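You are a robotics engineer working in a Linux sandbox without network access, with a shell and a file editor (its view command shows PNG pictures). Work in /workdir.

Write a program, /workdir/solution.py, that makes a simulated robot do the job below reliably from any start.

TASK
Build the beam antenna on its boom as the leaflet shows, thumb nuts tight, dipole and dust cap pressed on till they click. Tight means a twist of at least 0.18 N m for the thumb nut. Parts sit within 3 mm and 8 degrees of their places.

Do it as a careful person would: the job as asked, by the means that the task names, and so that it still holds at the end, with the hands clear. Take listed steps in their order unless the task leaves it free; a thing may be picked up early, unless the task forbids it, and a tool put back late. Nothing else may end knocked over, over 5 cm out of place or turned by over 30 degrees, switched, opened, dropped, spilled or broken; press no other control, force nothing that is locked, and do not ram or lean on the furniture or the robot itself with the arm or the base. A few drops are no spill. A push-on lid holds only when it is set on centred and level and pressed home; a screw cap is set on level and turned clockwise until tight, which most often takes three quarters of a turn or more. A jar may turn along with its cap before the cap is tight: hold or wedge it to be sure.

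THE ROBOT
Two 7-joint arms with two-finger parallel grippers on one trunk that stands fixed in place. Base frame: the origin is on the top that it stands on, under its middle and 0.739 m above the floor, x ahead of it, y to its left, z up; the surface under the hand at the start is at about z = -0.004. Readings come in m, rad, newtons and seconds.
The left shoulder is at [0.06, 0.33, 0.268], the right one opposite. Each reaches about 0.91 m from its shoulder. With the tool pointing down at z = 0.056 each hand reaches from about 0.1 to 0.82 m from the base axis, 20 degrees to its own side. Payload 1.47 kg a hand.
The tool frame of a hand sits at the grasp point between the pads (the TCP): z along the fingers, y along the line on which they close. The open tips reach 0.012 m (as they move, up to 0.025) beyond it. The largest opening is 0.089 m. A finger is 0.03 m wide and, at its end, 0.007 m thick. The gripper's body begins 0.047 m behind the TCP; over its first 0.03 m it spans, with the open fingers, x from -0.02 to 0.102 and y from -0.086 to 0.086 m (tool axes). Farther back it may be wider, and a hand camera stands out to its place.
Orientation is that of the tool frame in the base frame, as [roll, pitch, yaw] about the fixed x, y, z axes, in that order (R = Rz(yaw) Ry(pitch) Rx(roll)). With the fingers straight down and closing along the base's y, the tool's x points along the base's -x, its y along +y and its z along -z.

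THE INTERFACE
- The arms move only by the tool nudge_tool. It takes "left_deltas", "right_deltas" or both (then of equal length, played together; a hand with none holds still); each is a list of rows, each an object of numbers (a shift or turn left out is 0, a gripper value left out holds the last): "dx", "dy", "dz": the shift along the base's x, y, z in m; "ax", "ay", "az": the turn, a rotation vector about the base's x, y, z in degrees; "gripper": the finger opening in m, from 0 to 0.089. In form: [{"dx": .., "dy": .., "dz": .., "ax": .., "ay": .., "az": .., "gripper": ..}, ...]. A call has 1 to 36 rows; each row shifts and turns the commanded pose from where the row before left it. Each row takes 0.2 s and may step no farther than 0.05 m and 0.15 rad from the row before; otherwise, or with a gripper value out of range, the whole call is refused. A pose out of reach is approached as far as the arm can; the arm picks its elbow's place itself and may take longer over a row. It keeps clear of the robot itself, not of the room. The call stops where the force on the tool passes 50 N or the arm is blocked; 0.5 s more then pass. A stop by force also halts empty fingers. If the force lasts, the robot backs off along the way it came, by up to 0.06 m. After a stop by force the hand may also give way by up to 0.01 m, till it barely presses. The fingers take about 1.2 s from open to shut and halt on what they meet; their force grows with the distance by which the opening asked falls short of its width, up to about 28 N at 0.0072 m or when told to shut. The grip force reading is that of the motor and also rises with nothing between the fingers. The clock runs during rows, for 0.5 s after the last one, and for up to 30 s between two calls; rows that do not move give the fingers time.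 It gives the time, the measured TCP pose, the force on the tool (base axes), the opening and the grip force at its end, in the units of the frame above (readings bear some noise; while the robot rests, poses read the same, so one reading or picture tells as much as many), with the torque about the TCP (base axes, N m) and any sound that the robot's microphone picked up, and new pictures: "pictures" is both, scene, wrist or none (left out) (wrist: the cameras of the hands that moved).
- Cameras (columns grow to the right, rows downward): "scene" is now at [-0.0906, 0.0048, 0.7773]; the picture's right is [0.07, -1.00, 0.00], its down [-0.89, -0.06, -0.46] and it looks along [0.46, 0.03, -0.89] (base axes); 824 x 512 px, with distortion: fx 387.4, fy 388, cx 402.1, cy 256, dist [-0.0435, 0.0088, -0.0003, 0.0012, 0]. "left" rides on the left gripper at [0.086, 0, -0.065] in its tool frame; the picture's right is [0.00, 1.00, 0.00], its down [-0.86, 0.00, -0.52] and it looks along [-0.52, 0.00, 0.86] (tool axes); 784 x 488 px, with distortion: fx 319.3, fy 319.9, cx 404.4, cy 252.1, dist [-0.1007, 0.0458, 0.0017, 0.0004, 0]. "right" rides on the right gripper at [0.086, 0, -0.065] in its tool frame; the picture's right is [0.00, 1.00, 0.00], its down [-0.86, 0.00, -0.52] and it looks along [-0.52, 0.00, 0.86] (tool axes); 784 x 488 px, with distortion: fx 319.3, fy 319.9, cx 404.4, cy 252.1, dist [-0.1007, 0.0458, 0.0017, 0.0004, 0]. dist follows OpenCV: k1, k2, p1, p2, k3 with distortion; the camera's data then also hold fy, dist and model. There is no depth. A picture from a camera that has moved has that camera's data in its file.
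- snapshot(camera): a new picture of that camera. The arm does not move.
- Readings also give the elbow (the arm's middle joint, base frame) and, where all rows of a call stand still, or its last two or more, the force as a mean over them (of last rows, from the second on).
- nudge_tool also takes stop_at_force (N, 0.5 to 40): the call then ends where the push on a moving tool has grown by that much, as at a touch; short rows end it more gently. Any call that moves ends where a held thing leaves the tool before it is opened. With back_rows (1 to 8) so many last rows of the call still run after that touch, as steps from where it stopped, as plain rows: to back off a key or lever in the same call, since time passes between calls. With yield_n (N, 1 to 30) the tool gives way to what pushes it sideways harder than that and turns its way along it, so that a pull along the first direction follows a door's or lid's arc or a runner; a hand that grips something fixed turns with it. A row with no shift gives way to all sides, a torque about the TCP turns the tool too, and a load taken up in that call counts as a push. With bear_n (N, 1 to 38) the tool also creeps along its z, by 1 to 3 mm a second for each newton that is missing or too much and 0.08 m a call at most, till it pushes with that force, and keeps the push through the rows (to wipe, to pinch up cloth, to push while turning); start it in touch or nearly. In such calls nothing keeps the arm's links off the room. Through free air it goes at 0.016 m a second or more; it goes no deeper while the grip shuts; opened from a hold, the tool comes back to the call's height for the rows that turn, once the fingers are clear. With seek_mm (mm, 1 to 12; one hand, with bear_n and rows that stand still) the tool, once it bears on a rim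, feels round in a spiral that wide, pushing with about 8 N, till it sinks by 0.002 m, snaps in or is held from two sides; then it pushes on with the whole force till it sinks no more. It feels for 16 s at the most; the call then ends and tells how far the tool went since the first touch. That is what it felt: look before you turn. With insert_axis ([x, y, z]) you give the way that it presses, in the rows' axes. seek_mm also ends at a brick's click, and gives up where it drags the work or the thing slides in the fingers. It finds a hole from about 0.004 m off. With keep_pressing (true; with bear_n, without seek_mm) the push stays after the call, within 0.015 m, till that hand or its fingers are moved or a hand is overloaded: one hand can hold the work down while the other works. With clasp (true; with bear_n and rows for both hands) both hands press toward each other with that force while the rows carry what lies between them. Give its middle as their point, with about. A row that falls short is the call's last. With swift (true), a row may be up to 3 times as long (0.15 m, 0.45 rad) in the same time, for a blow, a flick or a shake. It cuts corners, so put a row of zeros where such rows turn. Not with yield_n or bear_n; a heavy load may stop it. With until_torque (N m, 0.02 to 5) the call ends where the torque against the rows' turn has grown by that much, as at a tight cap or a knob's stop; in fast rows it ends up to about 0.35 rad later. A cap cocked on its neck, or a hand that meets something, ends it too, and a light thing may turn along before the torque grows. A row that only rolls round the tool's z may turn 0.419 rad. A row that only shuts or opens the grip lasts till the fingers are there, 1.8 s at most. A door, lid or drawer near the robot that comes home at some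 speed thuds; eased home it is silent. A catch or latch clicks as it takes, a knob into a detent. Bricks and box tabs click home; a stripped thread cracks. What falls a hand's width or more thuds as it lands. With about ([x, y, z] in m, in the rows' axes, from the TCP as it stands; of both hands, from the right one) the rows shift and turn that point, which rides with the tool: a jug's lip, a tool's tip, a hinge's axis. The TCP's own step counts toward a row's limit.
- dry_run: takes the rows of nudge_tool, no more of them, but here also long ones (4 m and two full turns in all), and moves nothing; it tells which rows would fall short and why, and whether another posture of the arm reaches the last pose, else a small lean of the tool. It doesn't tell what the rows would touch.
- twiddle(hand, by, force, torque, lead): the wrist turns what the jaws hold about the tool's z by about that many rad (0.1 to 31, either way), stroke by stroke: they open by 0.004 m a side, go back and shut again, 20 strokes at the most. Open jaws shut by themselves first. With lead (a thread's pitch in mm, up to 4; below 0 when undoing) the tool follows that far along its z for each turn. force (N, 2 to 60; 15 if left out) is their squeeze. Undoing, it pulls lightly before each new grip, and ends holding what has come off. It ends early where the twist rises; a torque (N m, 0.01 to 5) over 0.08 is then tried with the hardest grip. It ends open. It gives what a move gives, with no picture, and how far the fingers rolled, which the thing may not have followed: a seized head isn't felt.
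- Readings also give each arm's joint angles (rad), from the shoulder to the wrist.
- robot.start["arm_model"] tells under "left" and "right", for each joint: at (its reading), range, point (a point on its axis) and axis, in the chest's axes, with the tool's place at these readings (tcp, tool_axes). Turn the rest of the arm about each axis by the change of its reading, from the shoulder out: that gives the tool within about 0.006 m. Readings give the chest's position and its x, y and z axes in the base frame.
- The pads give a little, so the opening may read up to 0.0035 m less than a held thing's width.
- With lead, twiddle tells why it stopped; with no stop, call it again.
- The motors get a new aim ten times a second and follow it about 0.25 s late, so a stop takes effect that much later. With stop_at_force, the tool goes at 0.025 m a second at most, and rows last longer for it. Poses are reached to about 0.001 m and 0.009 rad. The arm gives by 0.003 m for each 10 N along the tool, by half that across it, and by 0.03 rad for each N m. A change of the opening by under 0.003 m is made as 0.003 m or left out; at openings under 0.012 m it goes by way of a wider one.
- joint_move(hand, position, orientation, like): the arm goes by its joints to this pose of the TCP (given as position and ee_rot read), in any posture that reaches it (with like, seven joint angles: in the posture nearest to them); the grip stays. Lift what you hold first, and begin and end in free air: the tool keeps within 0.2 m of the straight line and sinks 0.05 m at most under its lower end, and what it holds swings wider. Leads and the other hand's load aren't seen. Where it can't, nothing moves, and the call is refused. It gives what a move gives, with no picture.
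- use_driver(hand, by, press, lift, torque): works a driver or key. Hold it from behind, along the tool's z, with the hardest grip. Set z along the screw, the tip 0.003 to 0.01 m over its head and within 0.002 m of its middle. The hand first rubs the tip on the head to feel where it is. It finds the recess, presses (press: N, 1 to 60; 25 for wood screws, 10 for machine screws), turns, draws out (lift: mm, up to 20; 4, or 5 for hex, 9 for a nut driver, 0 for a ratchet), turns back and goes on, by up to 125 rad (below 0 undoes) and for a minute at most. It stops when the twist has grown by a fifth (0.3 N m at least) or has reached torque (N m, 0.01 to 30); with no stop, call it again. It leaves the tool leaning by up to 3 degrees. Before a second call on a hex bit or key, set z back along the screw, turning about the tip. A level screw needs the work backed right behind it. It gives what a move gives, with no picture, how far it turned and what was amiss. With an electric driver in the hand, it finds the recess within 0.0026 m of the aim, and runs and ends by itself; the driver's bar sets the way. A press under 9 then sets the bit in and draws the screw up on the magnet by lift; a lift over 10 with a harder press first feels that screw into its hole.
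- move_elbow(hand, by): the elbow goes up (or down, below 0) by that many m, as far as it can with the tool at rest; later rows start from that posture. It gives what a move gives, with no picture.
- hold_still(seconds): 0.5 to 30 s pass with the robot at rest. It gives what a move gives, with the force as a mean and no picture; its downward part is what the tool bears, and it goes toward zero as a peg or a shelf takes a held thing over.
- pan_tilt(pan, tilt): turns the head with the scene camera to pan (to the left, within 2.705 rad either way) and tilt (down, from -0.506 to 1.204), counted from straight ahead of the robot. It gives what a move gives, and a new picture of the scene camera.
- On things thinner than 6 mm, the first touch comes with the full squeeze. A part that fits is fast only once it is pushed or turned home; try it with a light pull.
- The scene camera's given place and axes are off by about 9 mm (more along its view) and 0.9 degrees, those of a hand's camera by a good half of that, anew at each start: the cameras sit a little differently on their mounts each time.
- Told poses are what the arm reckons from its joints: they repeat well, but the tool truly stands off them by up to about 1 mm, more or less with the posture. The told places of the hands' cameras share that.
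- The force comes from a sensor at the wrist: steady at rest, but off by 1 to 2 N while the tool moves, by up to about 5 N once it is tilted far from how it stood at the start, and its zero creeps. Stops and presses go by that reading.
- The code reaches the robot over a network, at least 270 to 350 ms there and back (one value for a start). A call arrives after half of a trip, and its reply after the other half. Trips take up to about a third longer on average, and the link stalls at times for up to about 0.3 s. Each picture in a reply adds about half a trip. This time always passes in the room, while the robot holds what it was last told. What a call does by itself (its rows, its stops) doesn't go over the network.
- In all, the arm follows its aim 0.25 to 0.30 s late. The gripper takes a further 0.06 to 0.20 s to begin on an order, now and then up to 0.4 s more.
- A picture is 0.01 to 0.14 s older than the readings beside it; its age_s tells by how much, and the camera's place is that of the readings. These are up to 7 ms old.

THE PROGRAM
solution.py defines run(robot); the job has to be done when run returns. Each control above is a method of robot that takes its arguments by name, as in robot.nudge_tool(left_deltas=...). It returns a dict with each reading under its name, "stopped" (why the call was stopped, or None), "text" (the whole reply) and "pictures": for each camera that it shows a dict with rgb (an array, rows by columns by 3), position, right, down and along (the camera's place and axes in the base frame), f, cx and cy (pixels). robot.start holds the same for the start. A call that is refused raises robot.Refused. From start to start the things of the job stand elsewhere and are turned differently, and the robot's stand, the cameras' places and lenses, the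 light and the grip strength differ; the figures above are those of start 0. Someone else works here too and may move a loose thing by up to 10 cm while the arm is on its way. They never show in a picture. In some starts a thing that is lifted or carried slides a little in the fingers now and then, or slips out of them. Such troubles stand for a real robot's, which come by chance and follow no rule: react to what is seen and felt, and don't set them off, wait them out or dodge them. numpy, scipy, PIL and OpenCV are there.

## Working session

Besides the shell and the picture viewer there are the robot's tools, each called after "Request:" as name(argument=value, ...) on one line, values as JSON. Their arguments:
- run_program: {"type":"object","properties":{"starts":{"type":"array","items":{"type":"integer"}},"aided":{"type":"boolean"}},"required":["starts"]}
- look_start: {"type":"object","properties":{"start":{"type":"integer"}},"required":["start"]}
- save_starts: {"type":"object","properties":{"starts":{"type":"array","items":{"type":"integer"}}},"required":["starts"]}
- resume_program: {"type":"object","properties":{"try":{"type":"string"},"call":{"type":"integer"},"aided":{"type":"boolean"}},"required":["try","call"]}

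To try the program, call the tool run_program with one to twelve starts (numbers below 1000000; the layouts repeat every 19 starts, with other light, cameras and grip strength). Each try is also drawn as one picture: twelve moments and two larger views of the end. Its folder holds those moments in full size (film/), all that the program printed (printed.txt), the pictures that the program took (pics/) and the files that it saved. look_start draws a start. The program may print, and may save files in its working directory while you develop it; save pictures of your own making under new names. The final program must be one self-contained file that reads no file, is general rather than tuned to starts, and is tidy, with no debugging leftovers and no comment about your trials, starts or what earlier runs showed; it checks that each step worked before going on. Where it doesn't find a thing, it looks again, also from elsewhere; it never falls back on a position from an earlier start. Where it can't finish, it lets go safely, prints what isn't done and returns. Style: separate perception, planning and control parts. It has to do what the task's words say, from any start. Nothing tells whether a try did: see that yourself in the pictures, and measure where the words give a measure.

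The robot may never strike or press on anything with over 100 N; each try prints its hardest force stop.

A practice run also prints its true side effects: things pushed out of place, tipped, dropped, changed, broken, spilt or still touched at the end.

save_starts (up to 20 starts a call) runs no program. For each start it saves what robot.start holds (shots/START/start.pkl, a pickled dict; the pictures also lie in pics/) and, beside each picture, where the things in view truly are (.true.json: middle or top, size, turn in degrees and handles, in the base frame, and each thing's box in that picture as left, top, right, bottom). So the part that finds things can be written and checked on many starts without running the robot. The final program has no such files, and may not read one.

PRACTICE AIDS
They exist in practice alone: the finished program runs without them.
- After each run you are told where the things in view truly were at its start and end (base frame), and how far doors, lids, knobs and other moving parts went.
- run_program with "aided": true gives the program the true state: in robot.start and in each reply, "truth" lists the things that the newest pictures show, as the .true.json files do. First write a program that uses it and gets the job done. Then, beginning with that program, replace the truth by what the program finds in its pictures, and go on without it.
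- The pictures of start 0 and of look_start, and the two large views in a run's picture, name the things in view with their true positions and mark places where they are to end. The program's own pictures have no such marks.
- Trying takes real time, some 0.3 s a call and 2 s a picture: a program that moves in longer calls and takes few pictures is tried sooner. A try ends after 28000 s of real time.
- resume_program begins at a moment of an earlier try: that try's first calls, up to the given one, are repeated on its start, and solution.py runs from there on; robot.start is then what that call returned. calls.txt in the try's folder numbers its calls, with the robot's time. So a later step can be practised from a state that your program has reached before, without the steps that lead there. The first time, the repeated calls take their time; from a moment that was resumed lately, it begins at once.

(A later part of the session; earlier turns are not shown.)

Request:
run_program(starts=[235,236,237,238,239,240,241,242,243,244,245,246])

```text
start 235: the program ran to its end; ended at 4942 s after 2144 calls; force stops 0; side effects: none; picture: runs/050_start235/film.png
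truly, at the start (base frame, m): element saddle middle [0.112, -0.059, 0.008], turned -101.0 degrees; red element middle [0.481, 0.357, 0.02], turned -117.0 degrees; element saddle middle [0.41, -0.419, 0.016], turned -163.0 degrees; gold element middle [0.515, 0.425, 0.02], turned -117.0 degrees; element saddle middle [0.258, -0.508, 0.008], turned 138.0 degrees; green element middle [0.464, 0.323, 0.02], turned -117.0 degrees; element saddle middle [0.451, -0.08, 0.008], turned 161.0 degrees; blue element middle [0.498, 0.391, 0.02], turned -117.0 degrees; thumb nut middle [0.061, -0.217, 0.005], turned -20.0 degrees; thumb nut middle [0.426, -0.175, 0.005], turned -57.0 degrees; thumb nut middle [0.425, -0.49, 0.005], turned 62.0 degrees; thumb nut middle [0.266, -0.241, 0.013], turned -119.0 degrees; loop dipole middle [0.444, 0.282, 0.028], turned -117.0 degrees; dust cap middle [0.11, -0.262, 0.005], turned -126.0 degrees; antenna boom middle [0.351, 0.008, 0.046], turned -97.0 degrees; antenna leaflet middle [0.603, -0.022, 0.13], turned -97.0 degrees
truly, at the end (base frame, m): element saddle middle [0.372, 0.17, 0.071], turned -97.0 degrees; red element middle [0.372, 0.17, 0.082], turned -96.0 degrees; element saddle middle [0.341, -0.069, 0.071], turned -97.0 degrees; gold element middle [0.353, 0.016, 0.082], turned -96.0 degrees; element saddle middle [0.33, -0.153, 0.071], turned -98.0 degrees; green element middle [0.342, -0.069, 0.082], turned 82.0 degrees; element saddle middle [0.353, 0.016, 0.071], turned -97.0 degrees; blue element middle [0.33, -0.153, 0.082], turned -97.0 degrees; thumb nut middle [0.373, 0.169, 0.093], turned 23.0 degrees; thumb nut middle [0.352, 0.015, 0.093], turned -48.0 degrees; thumb nut middle [0.33, -0.153, 0.093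], turned 58.0 degrees; thumb nut middle [0.341, -0.069, 0.093], turned -79.0 degrees; loop dipole middle [0.363, 0.095, 0.092], turned -97.0 degrees; dust cap middle [0.363, 0.095, 0.109], turned -133.0 degrees; steward radio middle [0.254, -0.715, 0.076], turned -95.0 degrees; steward radio middle [0.145, -0.701, 0.076], turned -99.0 degrees
the left arm stopped: stopped (left hand): the held thing left the tool; the commanded pose is now the measured one; trying again
no loose dipole was found; trying again
no loose dipole was found; trying again
no loose dipole was found; trying again
no loose dipole was found; trying again
the dipole has been moved; trying again
no loose dipole was found; trying again
The antenna is built.

start 236: the program ran to its end; ended at 2003 s after 843 calls; force stops 0; side effects: none; picture: runs/050_start236/film.png
truly, at the start (base frame, m): element saddle middle [0.358, -0.4, 0.003], turned -46.0 degrees; red element middle [0.369, 0.471, 0.015], turned -91.0 degrees; element saddle middle [0.457, -0.24, 0.011], turned -61.0 degrees; gold element middle [0.37, 0.547, 0.015], turned -91.0 degrees; element saddle middle [0.227, 0.008, 0.003], turned 159.0 degrees; green element middle [0.369, 0.433, 0.015], turned -91.0 degrees; element saddle middle [0.449, -0.124, 0.007], turned 163.0 degrees; blue element middle [0.37, 0.509, 0.015], turned -91.0 degrees; thumb nut middle [0.304, -0.267, 0.008], turned -102.0 degrees; thumb nut middle [0.541, -0.288, 0.0], turned 56.0 degrees; thumb nut middle [0.45, -0.452, 0.0], turned -103.0 degrees; thumb nut middle [0.376, -0.192, 0.008], turned -136.0 degrees; loop dipole middle [0.296, 0.371, 0.012], turned 180.0 degrees; dust cap middle [0.139, -0.128, 0.0], turned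 -127.0 degrees; antenna leaflet middle [0.586, 0.082, 0.125], turned -86.0 degrees; antenna boom middle [0.34, 0.079, 0.041], turned -87.0 degrees
truly, at the end (base frame, m): element saddle middle [0.344, 0.002, 0.066], turned 92.0 degrees; red element middle [0.333, 0.242, 0.076], turned -88.0 degrees; element saddle middle [0.34, 0.087, 0.066], turned -87.0 degrees; gold element middle [0.34, 0.086, 0.076], turned -88.0 degrees; element saddle middle [0.348, -0.083, 0.066], turned 92.0 degrees; green element middle [0.343, 0.002, 0.076], turned 93.0 degrees; element saddle middle [0.333, 0.242, 0.066], turned -88.0 degrees; blue element middle [0.348, -0.083, 0.076], turned -88.0 degrees; thumb nut middle [0.333, 0.242, 0.087], turned -26.0 degrees; thumb nut middle [0.344, 0.002, 0.087], turned 112.0 degrees; thumb nut middle [0.348, -0.083, 0.087], turned -105.0 degrees; thumb nut middle [0.34, 0.087, 0.087], turned -150.0 degrees; loop dipole middle [0.336, 0.167, 0.087], turned -87.0 degrees; dust cap middle [0.336, 0.167, 0.104], turned -117.0 degrees; steward radio middle [0.26, -0.655, 0.071], turned -89.0 degrees; steward radio middle [0.151, -0.659, 0.071], turned -84.0 degrees
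the fingers missed the dipole; trying again
the fingers missed the dipole; trying again
The antenna is built.

start 237: the program ran to its end; ended at 2286 s after 966 calls; force stops 0; side effects: none; picture: runs/050_start237/film.png
truly, at the start (base frame, m): element saddle middle [0.385, -0.336, 0.014], turned -63.0 degrees; red element middle [0.324, 0.329, 0.017], turned -64.0 degrees; element saddle middle [0.489, -0.224, 0.006], turned -33.0 degrees; gold element middle [0.291, 0.397, 0.017], turned -64.0 degrees; element saddle middle [0.424, -0.429, 0.01], turned 130.0 degrees; green element middle [0.341, 0.295, 0.017], turned -64.0 degrees; element saddle middle [0.438, -0.335, 0.014], turned 143.0 degrees; blue element middle [0.307, 0.363, 0.017], turned -64.0 degrees; thumb nut middle [0.151, -0.15, 0.002], turned -45.0 degrees; thumb nut middle [0.606, -0.266, 0.002], turned -108.0 degrees; thumb nut middle [0.423, -0.546, 0.002], turned -13.0 degrees; thumb nut middle [0.372, -0.493, 0.002], turned -39.0 degrees; loop dipole middle [0.198, 0.104, 0.01], turned 14.0 degrees; dust cap middle [0.456, -0.149, 0.003], turned 152.0 degrees; antenna leaflet middle [0.575, 0.035, 0.128], turned -85.0 degrees; antenna boom middle [0.343, -0.012, 0.043], turned -84.0 degrees
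truly, at the end (base frame, m): element saddle middle [0.36, -0.173, 0.069], turned -84.0 degrees; red element middle [0.326, 0.149, 0.079], turned -84.0 degrees; element saddle middle [0.326, 0.149, 0.069], turned 96.0 degrees; gold element middle [0.342, -0.005, 0.079], turned -84.0 degrees; element saddle middle [0.351, -0.089, 0.069], turned -84.0 degrees; green element middle [0.351, -0.089, 0.079], turned -84.0 degrees; element saddle middle [0.342, -0.005, 0.069], turned -84.0 degrees; blue element middle [0.36, -0.173, 0.079], turned -84.0 degrees; thumb nut middle [0.326, 0.149, 0.09], turned -105.0 degrees; thumb nut middle [0.36, -0.174, 0.09], turned -11.0 degrees; thumb nut middle [0.351, -0.089, 0.09], turned -18.0 degrees; thumb nut middle [0.342, -0.005, 0.09], turned 97.0 degrees; loop dipole middle [0.334, 0.075, 0.09], turned -84.0 degrees; dust cap middle [0.334, 0.075, 0.107], turned 143.0 degrees; pink channel crystal middle [0.269, 0.516, 0.021], turned -84.0 degrees; squelch knob middle [0.316, 0.581, 0.022], turned -84.0 degrees
the gold element slipped out of the fingers; trying again
the right arm stopped: stopped (right hand): the held thing left the tool; the commanded pose is now the measured one; trying again
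the thumb nut slipped out of the fingers; trying again
The antenna is built.

start 238: the program ran to its end; ended at 2204 s after 926 calls; force stops 0; side effects: none; picture: runs/050_start238/film.png
truly, at the start (base frame, m): element saddle middle [0.4, -0.111, 0.007], turned -161.0 degrees; red element middle [0.164, 0.17, 0.019], turned -63.0 degrees; element saddle middle [0.5, -0.512, 0.011], turned 84.0 degrees; gold element middle [0.13, 0.237, 0.019], turned -63.0 degrees; element saddle middle [0.572, -0.375, 0.007], turned 53.0 degrees; green element middle [0.182, 0.136, 0.019], turned -63.0 degrees; element saddle middle [0.386, -0.445, 0.015], turned -101.0 degrees; blue element middle [0.147, 0.203, 0.019], turned -63.0 degrees; thumb nut middle [0.218, -0.276, 0.004], turned 87.0 degrees; thumb nut middle [0.315, -0.453, 0.012], turned 64.0 degrees; thumb nut middle [0.23, -0.446, 0.004], turned 85.0 degrees; thumb nut middle [0.252, -0.528, 0.004], turned 133.0 degrees; loop dipole middle [0.202, 0.095, 0.027], turned -63.0 degrees; dust cap middle [0.43, -0.284, 0.004], turned 35.0 degrees; antenna leaflet middle [0.555, -0.123, 0.129], turned -86.0 degrees; antenna boom middle [0.315, -0.169, 0.045], turned -84.0 degrees
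truly, at the end (base frame, m): element saddle middle [0.298, -0.006, 0.07], turned -83.0 degrees; red element middle [0.298, -0.007, 0.081], turned 97.0 degrees; element saddle middle [0.323, -0.246, 0.07], turned 96.0 degrees; gold element middle [0.314, -0.162, 0.081], turned -84.0 degrees; element saddle middle [0.332, -0.33, 0.07], turned 98.0 degrees; green element middle [0.324, -0.246, 0.081], turned -84.0 degrees; element saddle middle [0.314, -0.162, 0.07], turned -84.0 degrees; blue element middle [0.333, -0.33, 0.081], turned -81.0 degrees; thumb nut middle [0.298, -0.007, 0.092], turned 97.0 degrees; thumb nut middle [0.323, -0.246, 0.092], turned 108.0 degrees; thumb nut middle [0.314, -0.161, 0.092], turned 67.0 degrees; thumb nut middle [0.332, -0.33, 0.092], turned 177.0 degrees; loop dipole middle [0.306, -0.082, 0.091], turned -84.0 degrees; dust cap middle [0.306, -0.082, 0.108], turned 49.0 degrees; teal channel crystal middle [0.221, 0.538, 0.023], turned -84.0 degrees; blade fuse middle [0.274, 0.544, 0.021], turned -84.0 degrees
the red element has been moved; trying again
the blue element has been moved; trying again
the blue element has been moved; trying again
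the thumb nut 31 mm from the red end does not show on its stud; trying again
The antenna is built.

start 239: the program ran to its end; ended at 2102 s after 886 calls; force stops 0; side effects: none; picture: runs/050_start239/film.png
truly, at the start (base frame, m): element saddle middle [0.264, -0.138, 0.01], turned 2.0 degrees; red element middle [0.389, 0.389, 0.021], turned -61.0 degrees; element saddle middle [0.356, -0.489, 0.01], turned 37.0 degrees; gold element middle [0.352, 0.455, 0.021], turned -61.0 degrees; element saddle middle [0.209, -0.367, 0.01], turned -67.0 degrees; green element middle [0.408, 0.356, 0.021], turned -61.0 degrees; element saddle middle [0.187, -0.266, 0.01], turned 170.0 degrees; blue element middle [0.371, 0.422, 0.021], turned -61.0 degrees; thumb nut middle [0.464, -0.432, 0.006], turned -25.0 degrees; thumb nut middle [0.148, -0.073, 0.006], turned 156.0 degrees; thumb nut middle [0.452, -0.211, 0.014], turned 133.0 degrees; thumb nut middle [0.533, -0.262, 0.006], turned -32.0 degrees; loop dipole middle [0.431, 0.316, 0.029], turned -61.0 degrees; dust cap middle [0.262, -0.456, 0.006], turned -153.0 degrees; antenna boom middle [0.354, 0.028, 0.047], turned -88.0 degrees; antenna leaflet middle [0.607, 0.04, 0.132], turned -88.0 degrees
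truly, at the end (base frame, m): element saddle middle [0.347, 0.191, 0.073], turned 92.0 degrees; red element middle [0.347, 0.19, 0.083], turned -87.0 degrees; element saddle middle [0.36, -0.134, 0.073], turned 92.0 degrees; gold element middle [0.354, 0.035, 0.083], turned -88.0 degrees; element saddle middle [0.357, -0.05, 0.073], turned -88.0 degrees; green element middle [0.357, -0.05, 0.083], turned -88.0 degrees; element saddle middle [0.354, 0.035, 0.073], turned -88.0 degrees; blue element middle [0.361, -0.134, 0.083], turned -88.0 degrees; thumb nut middle [0.353, 0.035, 0.094], turned 1.0 degrees; thumb nut middle [0.347, 0.19, 0.094], turned -159.0 degrees; thumb nut middle [0.36, -0.135, 0.094], turned 123.0 degrees; thumb nut middle [0.357, -0.05, 0.094], turned 10.0 degrees; loop dipole middle [0.35, 0.115, 0.094], turned -88.0 degrees; dust cap middle [0.35, 0.115, 0.111], turned -158.0 degrees; plan key middle [0.262, 0.557, 0.03], turned -88.0 degrees; steward radio middle [0.27, -0.706, 0.077], turned -90.0 degrees
the right arm stopped: stopped (right hand): the held thing left the tool; the commanded pose is now the measured one; trying again
the right hand stopped: stopped in row 13 (right hand): the force on the tool changed by as much as was asked; the commanded pose now lies on the row's line, as far along as the tool got; trying again
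the dipole slipped out of the fingers; trying again
The antenna is built.

start 240: the program ran to its end; ended at 2014 s after 845 calls; force stops 0; side effects: none; picture: runs/050_start240/film.png
truly, at the start (base frame, m): element saddle middle [0.257, -0.188, 0.006], turned -48.0 degrees; red element middle [0.291, 0.397, 0.017], turned -58.0 degrees; element saddle middle [0.64, -0.147, 0.006], turned 30.0 degrees; gold element middle [0.251, 0.462, 0.017], turned -58.0 degrees; element saddle middle [0.24, -0.048, 0.006], turned -7.0 degrees; green element middle [0.311, 0.365, 0.017], turned -58.0 degrees; element saddle middle [0.358, -0.487, 0.006], turned -32.0 degrees; blue element middle [0.271, 0.429, 0.017], turned -58.0 degrees; thumb nut middle [0.306, -0.348, 0.002], turned -175.0 degrees; thumb nut middle [0.238, -0.131, 0.002], turned 62.0 degrees; thumb nut middle [0.493, -0.068, 0.002], turned -101.0 degrees; thumb nut middle [0.454, -0.408, 0.002], turned 38.0 degrees; loop dipole middle [0.335, 0.325, 0.025], turned -58.0 degrees; dust cap middle [0.475, -0.451, 0.002], turned 16.0 degrees; antenna leaflet middle [0.626, 0.142, 0.127], turned -85.0 degrees; parts board middle [0.428, -0.299, -0.001], turned -85.0 degrees
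truly, at the end (base frame, m): element saddle middle [0.376, 0.038, 0.069], turned -85.0 degrees; red element middle [0.362, 0.192, 0.079], turned -86.0 degrees; element saddle middle [0.383, -0.047, 0.069], turned 95.0 degrees; gold element middle [0.376, 0.038, 0.079], turned -85.0 degrees; element saddle middle [0.362, 0.192, 0.069], turned -85.0 degrees; green element middle [0.384, -0.047, 0.079], turned -85.0 degrees; element saddle middle [0.391, -0.131, 0.069], turned 95.0 degrees; blue element middle [0.392, -0.131, 0.079], turned -86.0 degrees; thumb nut middle [0.384, -0.047, 0.09], turned 143.0 degrees; thumb nut middle [0.362, 0.192, 0.09], turned 93.0 degrees; thumb nut middle [0.376, 0.038, 0.09], turned -96.0 degrees; thumb nut middle [0.391, -0.131, 0.09], turned 63.0 degrees; loop dipole middle [0.369, 0.118, 0.089], turned -85.0 degrees; dust cap middle [0.369, 0.118, 0.107], turned 61.0 degrees; plan key middle [0.258, 0.554, 0.026], turned -85.0 degrees; steward radio middle [0.223, -0.716, 0.073], turned -82.0 degrees
the thumb nut has been moved; trying again
the thumb nut slipped out of the fingers; trying again
The antenna is built.

start 241: the program ran to its end; ended at 1898 s after 806 calls; force stops 0; side effects: none; picture: runs/050_start241/film.png
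truly, at the start (base frame, m): element saddle middle [0.547, -0.252, 0.003], turned -168.0 degrees; red element middle [0.445, 0.477, 0.014], turned -98.0 degrees; element saddle middle [0.199, -0.214, 0.003], turned -161.0 degrees; gold element middle [0.455, 0.552, 0.014], turned -98.0 degrees; element saddle middle [0.218, 0.062, 0.003], turned -15.0 degrees; green element middle [0.44, 0.439, 0.014], turned -98.0 degrees; element saddle middle [0.291, -0.365, 0.003], turned -5.0 degrees; blue element middle [0.45, 0.515, 0.014], turned -98.0 degrees; thumb nut middle [0.422, 0.112, -0.001], turned 4.0 degrees; thumb nut middle [0.36, -0.393, -0.001], turned -175.0 degrees; thumb nut middle [0.504, -0.17, -0.001], turned -88.0 degrees; thumb nut middle [0.608, -0.301, -0.001], turned -156.0 degrees; loop dipole middle [0.434, 0.394, 0.023], turned -98.0 degrees; dust cap middle [0.195, -0.162, 0.0], turned 171.0 degrees; antenna leaflet middle [0.551, 0.125, 0.125], turned -87.0 degrees; antenna boom middle [0.324, 0.12, 0.04], turned -87.0 degrees
truly, at the end (base frame, m): element saddle middle [0.332, -0.042, 0.066], turned -87.0 degrees; red element middle [0.316, 0.282, 0.076], turned 93.0 degrees; element saddle middle [0.324, 0.127, 0.066], turned -88.0 degrees; gold element middle [0.324, 0.127, 0.076], turned 91.0 degrees; element saddle middle [0.316, 0.282, 0.066], turned 92.0 degrees; green element middle [0.328, 0.043, 0.076], turned 92.0 degrees; element saddle middle [0.327, 0.043, 0.066], turned 92.0 degrees; blue element middle [0.332, -0.042, 0.076], turned -88.0 degrees; thumb nut middle [0.316, 0.282, 0.087], turned -5.0 degrees; thumb nut middle [0.328, 0.043, 0.087], turned -67.0 degrees; thumb nut middle [0.324, 0.127, 0.087], turned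 -22.0 degrees; thumb nut middle [0.332, -0.042, 0.087], turned -122.0 degrees; loop dipole middle [0.32, 0.207, 0.087], turned -87.0 degrees; dust cap middle [0.32, 0.207, 0.104], turned -107.0 degrees; steward radio middle [0.245, -0.615, 0.071], turned -89.0 degrees; steward radio middle [0.355, -0.609, 0.071], turned -85.0 degrees
the thumb nut has been moved; trying again
The antenna is built.

start 242: the program ran to its end; ended at 1893 s after 759 calls; force stops 0; side effects: none; picture: runs/050_start242/film.png
truly, at the start (base frame, m): element saddle middle [0.48, -0.299, 0.003], turned -65.0 degrees; red element middle [0.267, 0.26, 0.014], turned -88.0 degrees; element saddle middle [0.192, -0.233, 0.003], turned 102.0 degrees; gold element middle [0.264, 0.336, 0.014], turned -88.0 degrees; green element middle [0.269, 0.222, 0.014], turned -88.0 degrees; element saddle middle [0.5, -0.512, 0.007], turned -99.0 degrees; blue element middle [0.266, 0.298, 0.014], turned -88.0 degrees; thumb nut middle [0.575, -0.365, -0.001], turned -178.0 degrees; thumb nut middle [0.474, -0.243, -0.001], turned -38.0 degrees; thumb nut middle [0.174, -0.338, -0.001], turned 54.0 degrees; loop dipole middle [0.271, 0.176, 0.023], turned -88.0 degrees; dust cap middle [0.393, -0.524, 0.008], turned 79.0 degrees; antenna leaflet middle [0.63, -0.102, 0.125], turned -90.0 degrees; antenna boom middle [0.376, -0.106, 0.04], turned -90.0 degrees; parts board middle [0.399, -0.438, -0.004], turned -90.0 degrees
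truly, at the end (base frame, m): element saddle middle [0.375, -0.099, 0.066], turned 90.0 degrees; red element middle [0.375, 0.056, 0.076], turned -90.0 degrees; element saddle middle [0.375, 0.057, 0.066], turned 90.0 degrees; gold element middle [0.376, -0.099, 0.076], turned -90.0 degrees; element saddle middle [0.376, -0.183, 0.066], turned 91.0 degrees; green element middle [0.376, -0.183, 0.076], turned -90.0 degrees; element saddle middle [0.377, -0.268, 0.066], turned -89.0 degrees; blue element middle [0.377, -0.268, 0.076], turned 91.0 degrees; thumb nut middle [0.376, -0.269, 0.087], turned 151.0 degrees; thumb nut middle [0.376, -0.099, 0.087], turned -13.0 degrees; thumb nut middle [0.376, -0.184, 0.087], turned -50.0 degrees; thumb nut middle [0.375, 0.056, 0.087], turned -8.0 degrees; loop dipole middle [0.375, -0.019, 0.087], turned -89.0 degrees; dust cap middle [0.375, -0.019, 0.104], turned -141.0 degrees; orange link plug middle [0.301, 0.546, 0.015], turned -90.0 degrees; black link plug middle [0.301, 0.606, 0.015], turned -90.0 degrees
The antenna is built.

start 243: the program ran to its end; ended at 2216 s after 1001 calls; force stops 0; side effects: none; picture: runs/050_start243/film.png
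truly, at the start (base frame, m): element saddle middle [0.204, -0.338, 0.001], turned -52.0 degrees; red element middle [0.272, 0.303, 0.012], turned -64.0 degrees; element saddle middle [0.484, -0.454, 0.005], turned 65.0 degrees; gold element middle [0.24, 0.371, 0.012], turned -64.0 degrees; element saddle middle [0.245, -0.476, 0.001], turned 64.0 degrees; green element middle [0.289, 0.269, 0.012], turned -64.0 degrees; element saddle middle [0.523, -0.321, 0.001], turned 19.0 degrees; blue element middle [0.256, 0.337, 0.012], turned -64.0 degrees; thumb nut middle [0.452, -0.115, -0.003], turned 71.0 degrees; thumb nut middle [0.278, -0.288, 0.005], turned -14.0 degrees; thumb nut middle [0.18, -0.011, -0.003], turned -22.0 degrees; loop dipole middle [0.309, 0.227, 0.021], turned -64.0 degrees; dust cap middle [0.119, -0.14, -0.002], turned -135.0 degrees; antenna leaflet middle [0.574, 0.022, 0.123], turned -86.0 degrees; antenna boom middle [0.335, -0.029, 0.038], turned -85.0 degrees; parts board middle [0.381, -0.359, -0.006], turned -85.0 degrees
truly, at the end (base frame, m): element saddle middle [0.322, 0.133, 0.064], turned 94.0 degrees; red element middle [0.323, 0.133, 0.074], turned -85.0 degrees; element saddle middle [0.347, -0.191, 0.064], turned 94.0 degrees; gold element middle [0.333, -0.021, 0.074], turned 94.0 degrees; element saddle middle [0.341, -0.106, 0.064], turned 94.0 degrees; green element middle [0.34, -0.106, 0.074], turned -86.0 degrees; element saddle middle [0.334, -0.021, 0.064], turned 94.0 degrees; blue element middle [0.347, -0.19, 0.074], turned 94.0 degrees; thumb nut middle [0.347, -0.191, 0.085], turned 36.0 degrees; thumb nut middle [0.334, -0.021, 0.085], turned 106.0 degrees; thumb nut middle [0.34, -0.106, 0.085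], turned -40.0 degrees; thumb nut middle [0.322, 0.133, 0.085], turned -54.0 degrees; loop dipole middle [0.328, 0.058, 0.085], turned -86.0 degrees; dust cap middle [0.328, 0.058, 0.102], turned -87.0 degrees; purple channel crystal middle [0.271, 0.56, 0.016], turned -85.0 degrees; pink channel crystal middle [0.275, 0.5, 0.016], turned -85.0 degrees
The antenna is built.

start 244: the program ran to its end; ended at 1915 s after 792 calls; force stops 0; side effects: none; picture: runs/050_start244/film.png
truly, at the start (base frame, m): element saddle middle [0.268, -0.436, 0.011], turned -116.0 degrees; red element middle [0.481, 0.308, 0.014], turned -99.0 degrees; element saddle middle [0.137, -0.227, 0.003], turned 98.0 degrees; gold element middle [0.493, 0.383, 0.014], turned -99.0 degrees; green element middle [0.475, 0.271, 0.014], turned -99.0 degrees; element saddle middle [0.187, -0.07, 0.003], turned -36.0 degrees; blue element middle [0.487, 0.346, 0.014], turned -99.0 degrees; thumb nut middle [0.109, -0.136, -0.001], turned -131.0 degrees; thumb nut middle [0.475, -0.324, -0.001], turned -137.0 degrees; thumb nut middle [0.399, -0.332, -0.001], turned -172.0 degrees; thumb nut middle [0.383, -0.468, -0.001], turned -103.0 degrees; loop dipole middle [0.468, 0.225, 0.023], turned -99.0 degrees; dust cap middle [0.382, -0.409, 0.0], turned 33.0 degrees; antenna leaflet middle [0.524, -0.067, 0.125], turned -109.0 degrees; element rest middle [0.479, 0.299, 0.002], turned -99.0 degrees; antenna boom middle [0.312, -0.023, 0.04], turned -104.0 degrees
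truly, at the end (base frame, m): element saddle middle [0.273, -0.18, 0.066], turned -105.0 degrees; red element middle [0.353, 0.135, 0.076], turned -104.0 degrees; element saddle middle [0.314, -0.016, 0.066], turned 76.0 degrees; gold element middle [0.314, -0.016, 0.076], turned -104.0 degrees; element saddle middle [0.294, -0.098, 0.066], turned -105.0 degrees; green element middle [0.293, -0.098, 0.076], turned -105.0 degrees; element saddle middle [0.352, 0.135, 0.066], turned -104.0 degrees; blue element middle [0.273, -0.18, 0.076], turned -104.0 degrees; thumb nut middle [0.352, 0.134, 0.087], turned -84.0 degrees; thumb nut middle [0.273, -0.181, 0.087], turned -97.0 degrees; thumb nut middle [0.293, -0.098, 0.087], turned -165.0 degrees; thumb nut middle [0.314, -0.016, 0.087], turned -101.0 degrees; loop dipole middle [0.334, 0.062, 0.087], turned -104.0 degrees; dust cap middle [0.334, 0.062, 0.104], turned 44.0 degrees; plan key middle [0.374, 0.51, 0.023], turned -104.0 degrees; steward radio middle [0.132, -0.73, 0.071], turned -102.0 degrees
The antenna is built.

start 245: the program ran to its end; ended at 2091 s after 864 calls; force stops 0; side effects: none; picture: runs/050_start245/film.png
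truly, at the start (base frame, m): element saddle middle [0.516, -0.377, 0.003], turned -16.0 degrees; red element middle [0.326, 0.377, 0.015], turned -89.0 degrees; element saddle middle [0.171, -0.088, 0.003], turned 44.0 degrees; gold element middle [0.325, 0.453, 0.015], turned -89.0 degrees; element saddle middle [0.254, -0.022, 0.003], turned 2.0 degrees; green element middle [0.327, 0.339, 0.015], turned -89.0 degrees; element saddle middle [0.143, -0.215, 0.003], turned 83.0 degrees; blue element middle [0.325, 0.415, 0.015], turned -89.0 degrees; thumb nut middle [0.465, -0.255, 0.0], turned -155.0 degrees; thumb nut middle [0.241, -0.344, 0.008], turned -159.0 degrees; thumb nut middle [0.29, -0.221, 0.008], turned -134.0 degrees; thumb nut middle [0.173, -0.38, 0.0], turned -60.0 degrees; loop dipole middle [0.216, 0.283, 0.009], turned -176.0 degrees; dust cap middle [0.339, -0.344, 0.008], turned 154.0 degrees; antenna boom middle [0.37, 0.01, 0.041], turned -102.0 degrees; parts board middle [0.319, -0.319, -0.003], turned -102.0 degrees
truly, at the end (base frame, m): element saddle middle [0.334, -0.149, 0.066], turned 78.0 degrees; red element middle [0.404, 0.168, 0.077], turned -103.0 degrees; element saddle middle [0.404, 0.168, 0.066], turned 78.0 degrees; gold element middle [0.371, 0.017, 0.077], turned -102.0 degrees; element saddle middle [0.352, -0.066, 0.066], turned -103.0 degrees; green element middle [0.353, -0.066, 0.077], turned 78.0 degrees; element saddle middle [0.371, 0.017, 0.066], turned 78.0 degrees; blue element middle [0.334, -0.149, 0.077], turned -102.0 degrees; thumb nut middle [0.334, -0.149, 0.088], turned -172.0 degrees; thumb nut middle [0.371, 0.017, 0.088], turned -160.0 degrees; thumb nut middle [0.353, -0.066, 0.088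], turned -120.0 degrees; thumb nut middle [0.404, 0.168, 0.088], turned -86.0 degrees; loop dipole middle [0.388, 0.095, 0.087], turned -102.0 degrees; dust cap middle [0.388, 0.095, 0.104], turned 156.0 degrees; steward radio middle [0.214, -0.703, 0.071], turned -100.0 degrees; steward radio middle [0.106, -0.68, 0.071], turned -104.0 degrees
the hand met something beside the thumb nut; trying again
the hand met something beside the dipole; trying again
The antenna is built.

start 246: the program ran to its end; ended at 2009 s after 857 calls; force stops 0; side effects: none; picture: runs/050_start246/film.png
truly, at the start (base frame, m): element saddle middle [0.155, 0.061, 0.01], turned 79.0 degrees; red element middle [0.354, 0.391, 0.021], turned -69.0 degrees; element saddle middle [0.237, 0.016, 0.01], turned 179.0 degrees; gold element middle [0.327, 0.462, 0.021], turned -69.0 degrees; element saddle middle [0.48, -0.277, 0.013], turned 145.0 degrees; green element middle [0.367, 0.355, 0.021], turned -69.0 degrees; element saddle middle [0.135, -0.24, 0.01], turned 91.0 degrees; blue element middle [0.34, 0.426, 0.021], turned -69.0 degrees; thumb nut middle [0.249, -0.363, 0.014], turned -167.0 degrees; thumb nut middle [0.14, -0.125, 0.006], turned 148.0 degrees; thumb nut middle [0.445, -0.077, 0.006], turned -152.0 degrees; thumb nut middle [0.496, -0.436, 0.006], turned -161.0 degrees; loop dipole middle [0.5, 0.201, 0.014], turned 167.0 degrees; dust cap middle [0.209, -0.079, 0.006], turned -101.0 degrees; antenna boom middle [0.352, 0.024, 0.047], turned -99.0 degrees; antenna leaflet middle [0.603, -0.011, 0.131], turned -99.0 degrees
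truly, at the end (base frame, m): element saddle middle [0.377, 0.185, 0.073], turned 81.0 degrees; red element middle [0.376, 0.185, 0.083], turned -99.0 degrees; element saddle middle [0.353, 0.033, 0.073], turned -99.0 degrees; gold element middle [0.353, 0.032, 0.083], turned -99.0 degrees; element saddle middle [0.34, -0.052, 0.073], turned -99.0 degrees; green element middle [0.339, -0.052, 0.083], turned -99.0 degrees; element saddle middle [0.327, -0.135, 0.073], turned 81.0 degrees; blue element middle [0.327, -0.136, 0.083], turned -99.0 degrees; thumb nut middle [0.34, -0.052, 0.094], turned -141.0 degrees; thumb nut middle [0.377, 0.185, 0.094], turned 141.0 degrees; thumb nut middle [0.353, 0.032, 0.094], turned -166.0 degrees; thumb nut middle [0.327, -0.136, 0.094], turned -84.0 degrees; loop dipole middle [0.365, 0.111, 0.093], turned -99.0 degrees; dust cap middle [0.365, 0.111, 0.111], turned -160.0 degrees; steward radio middle [0.24, -0.697, 0.077], turned -97.0 degrees; steward radio middle [0.131, -0.68, 0.077], turned -101.0 degrees
The antenna is built.
```

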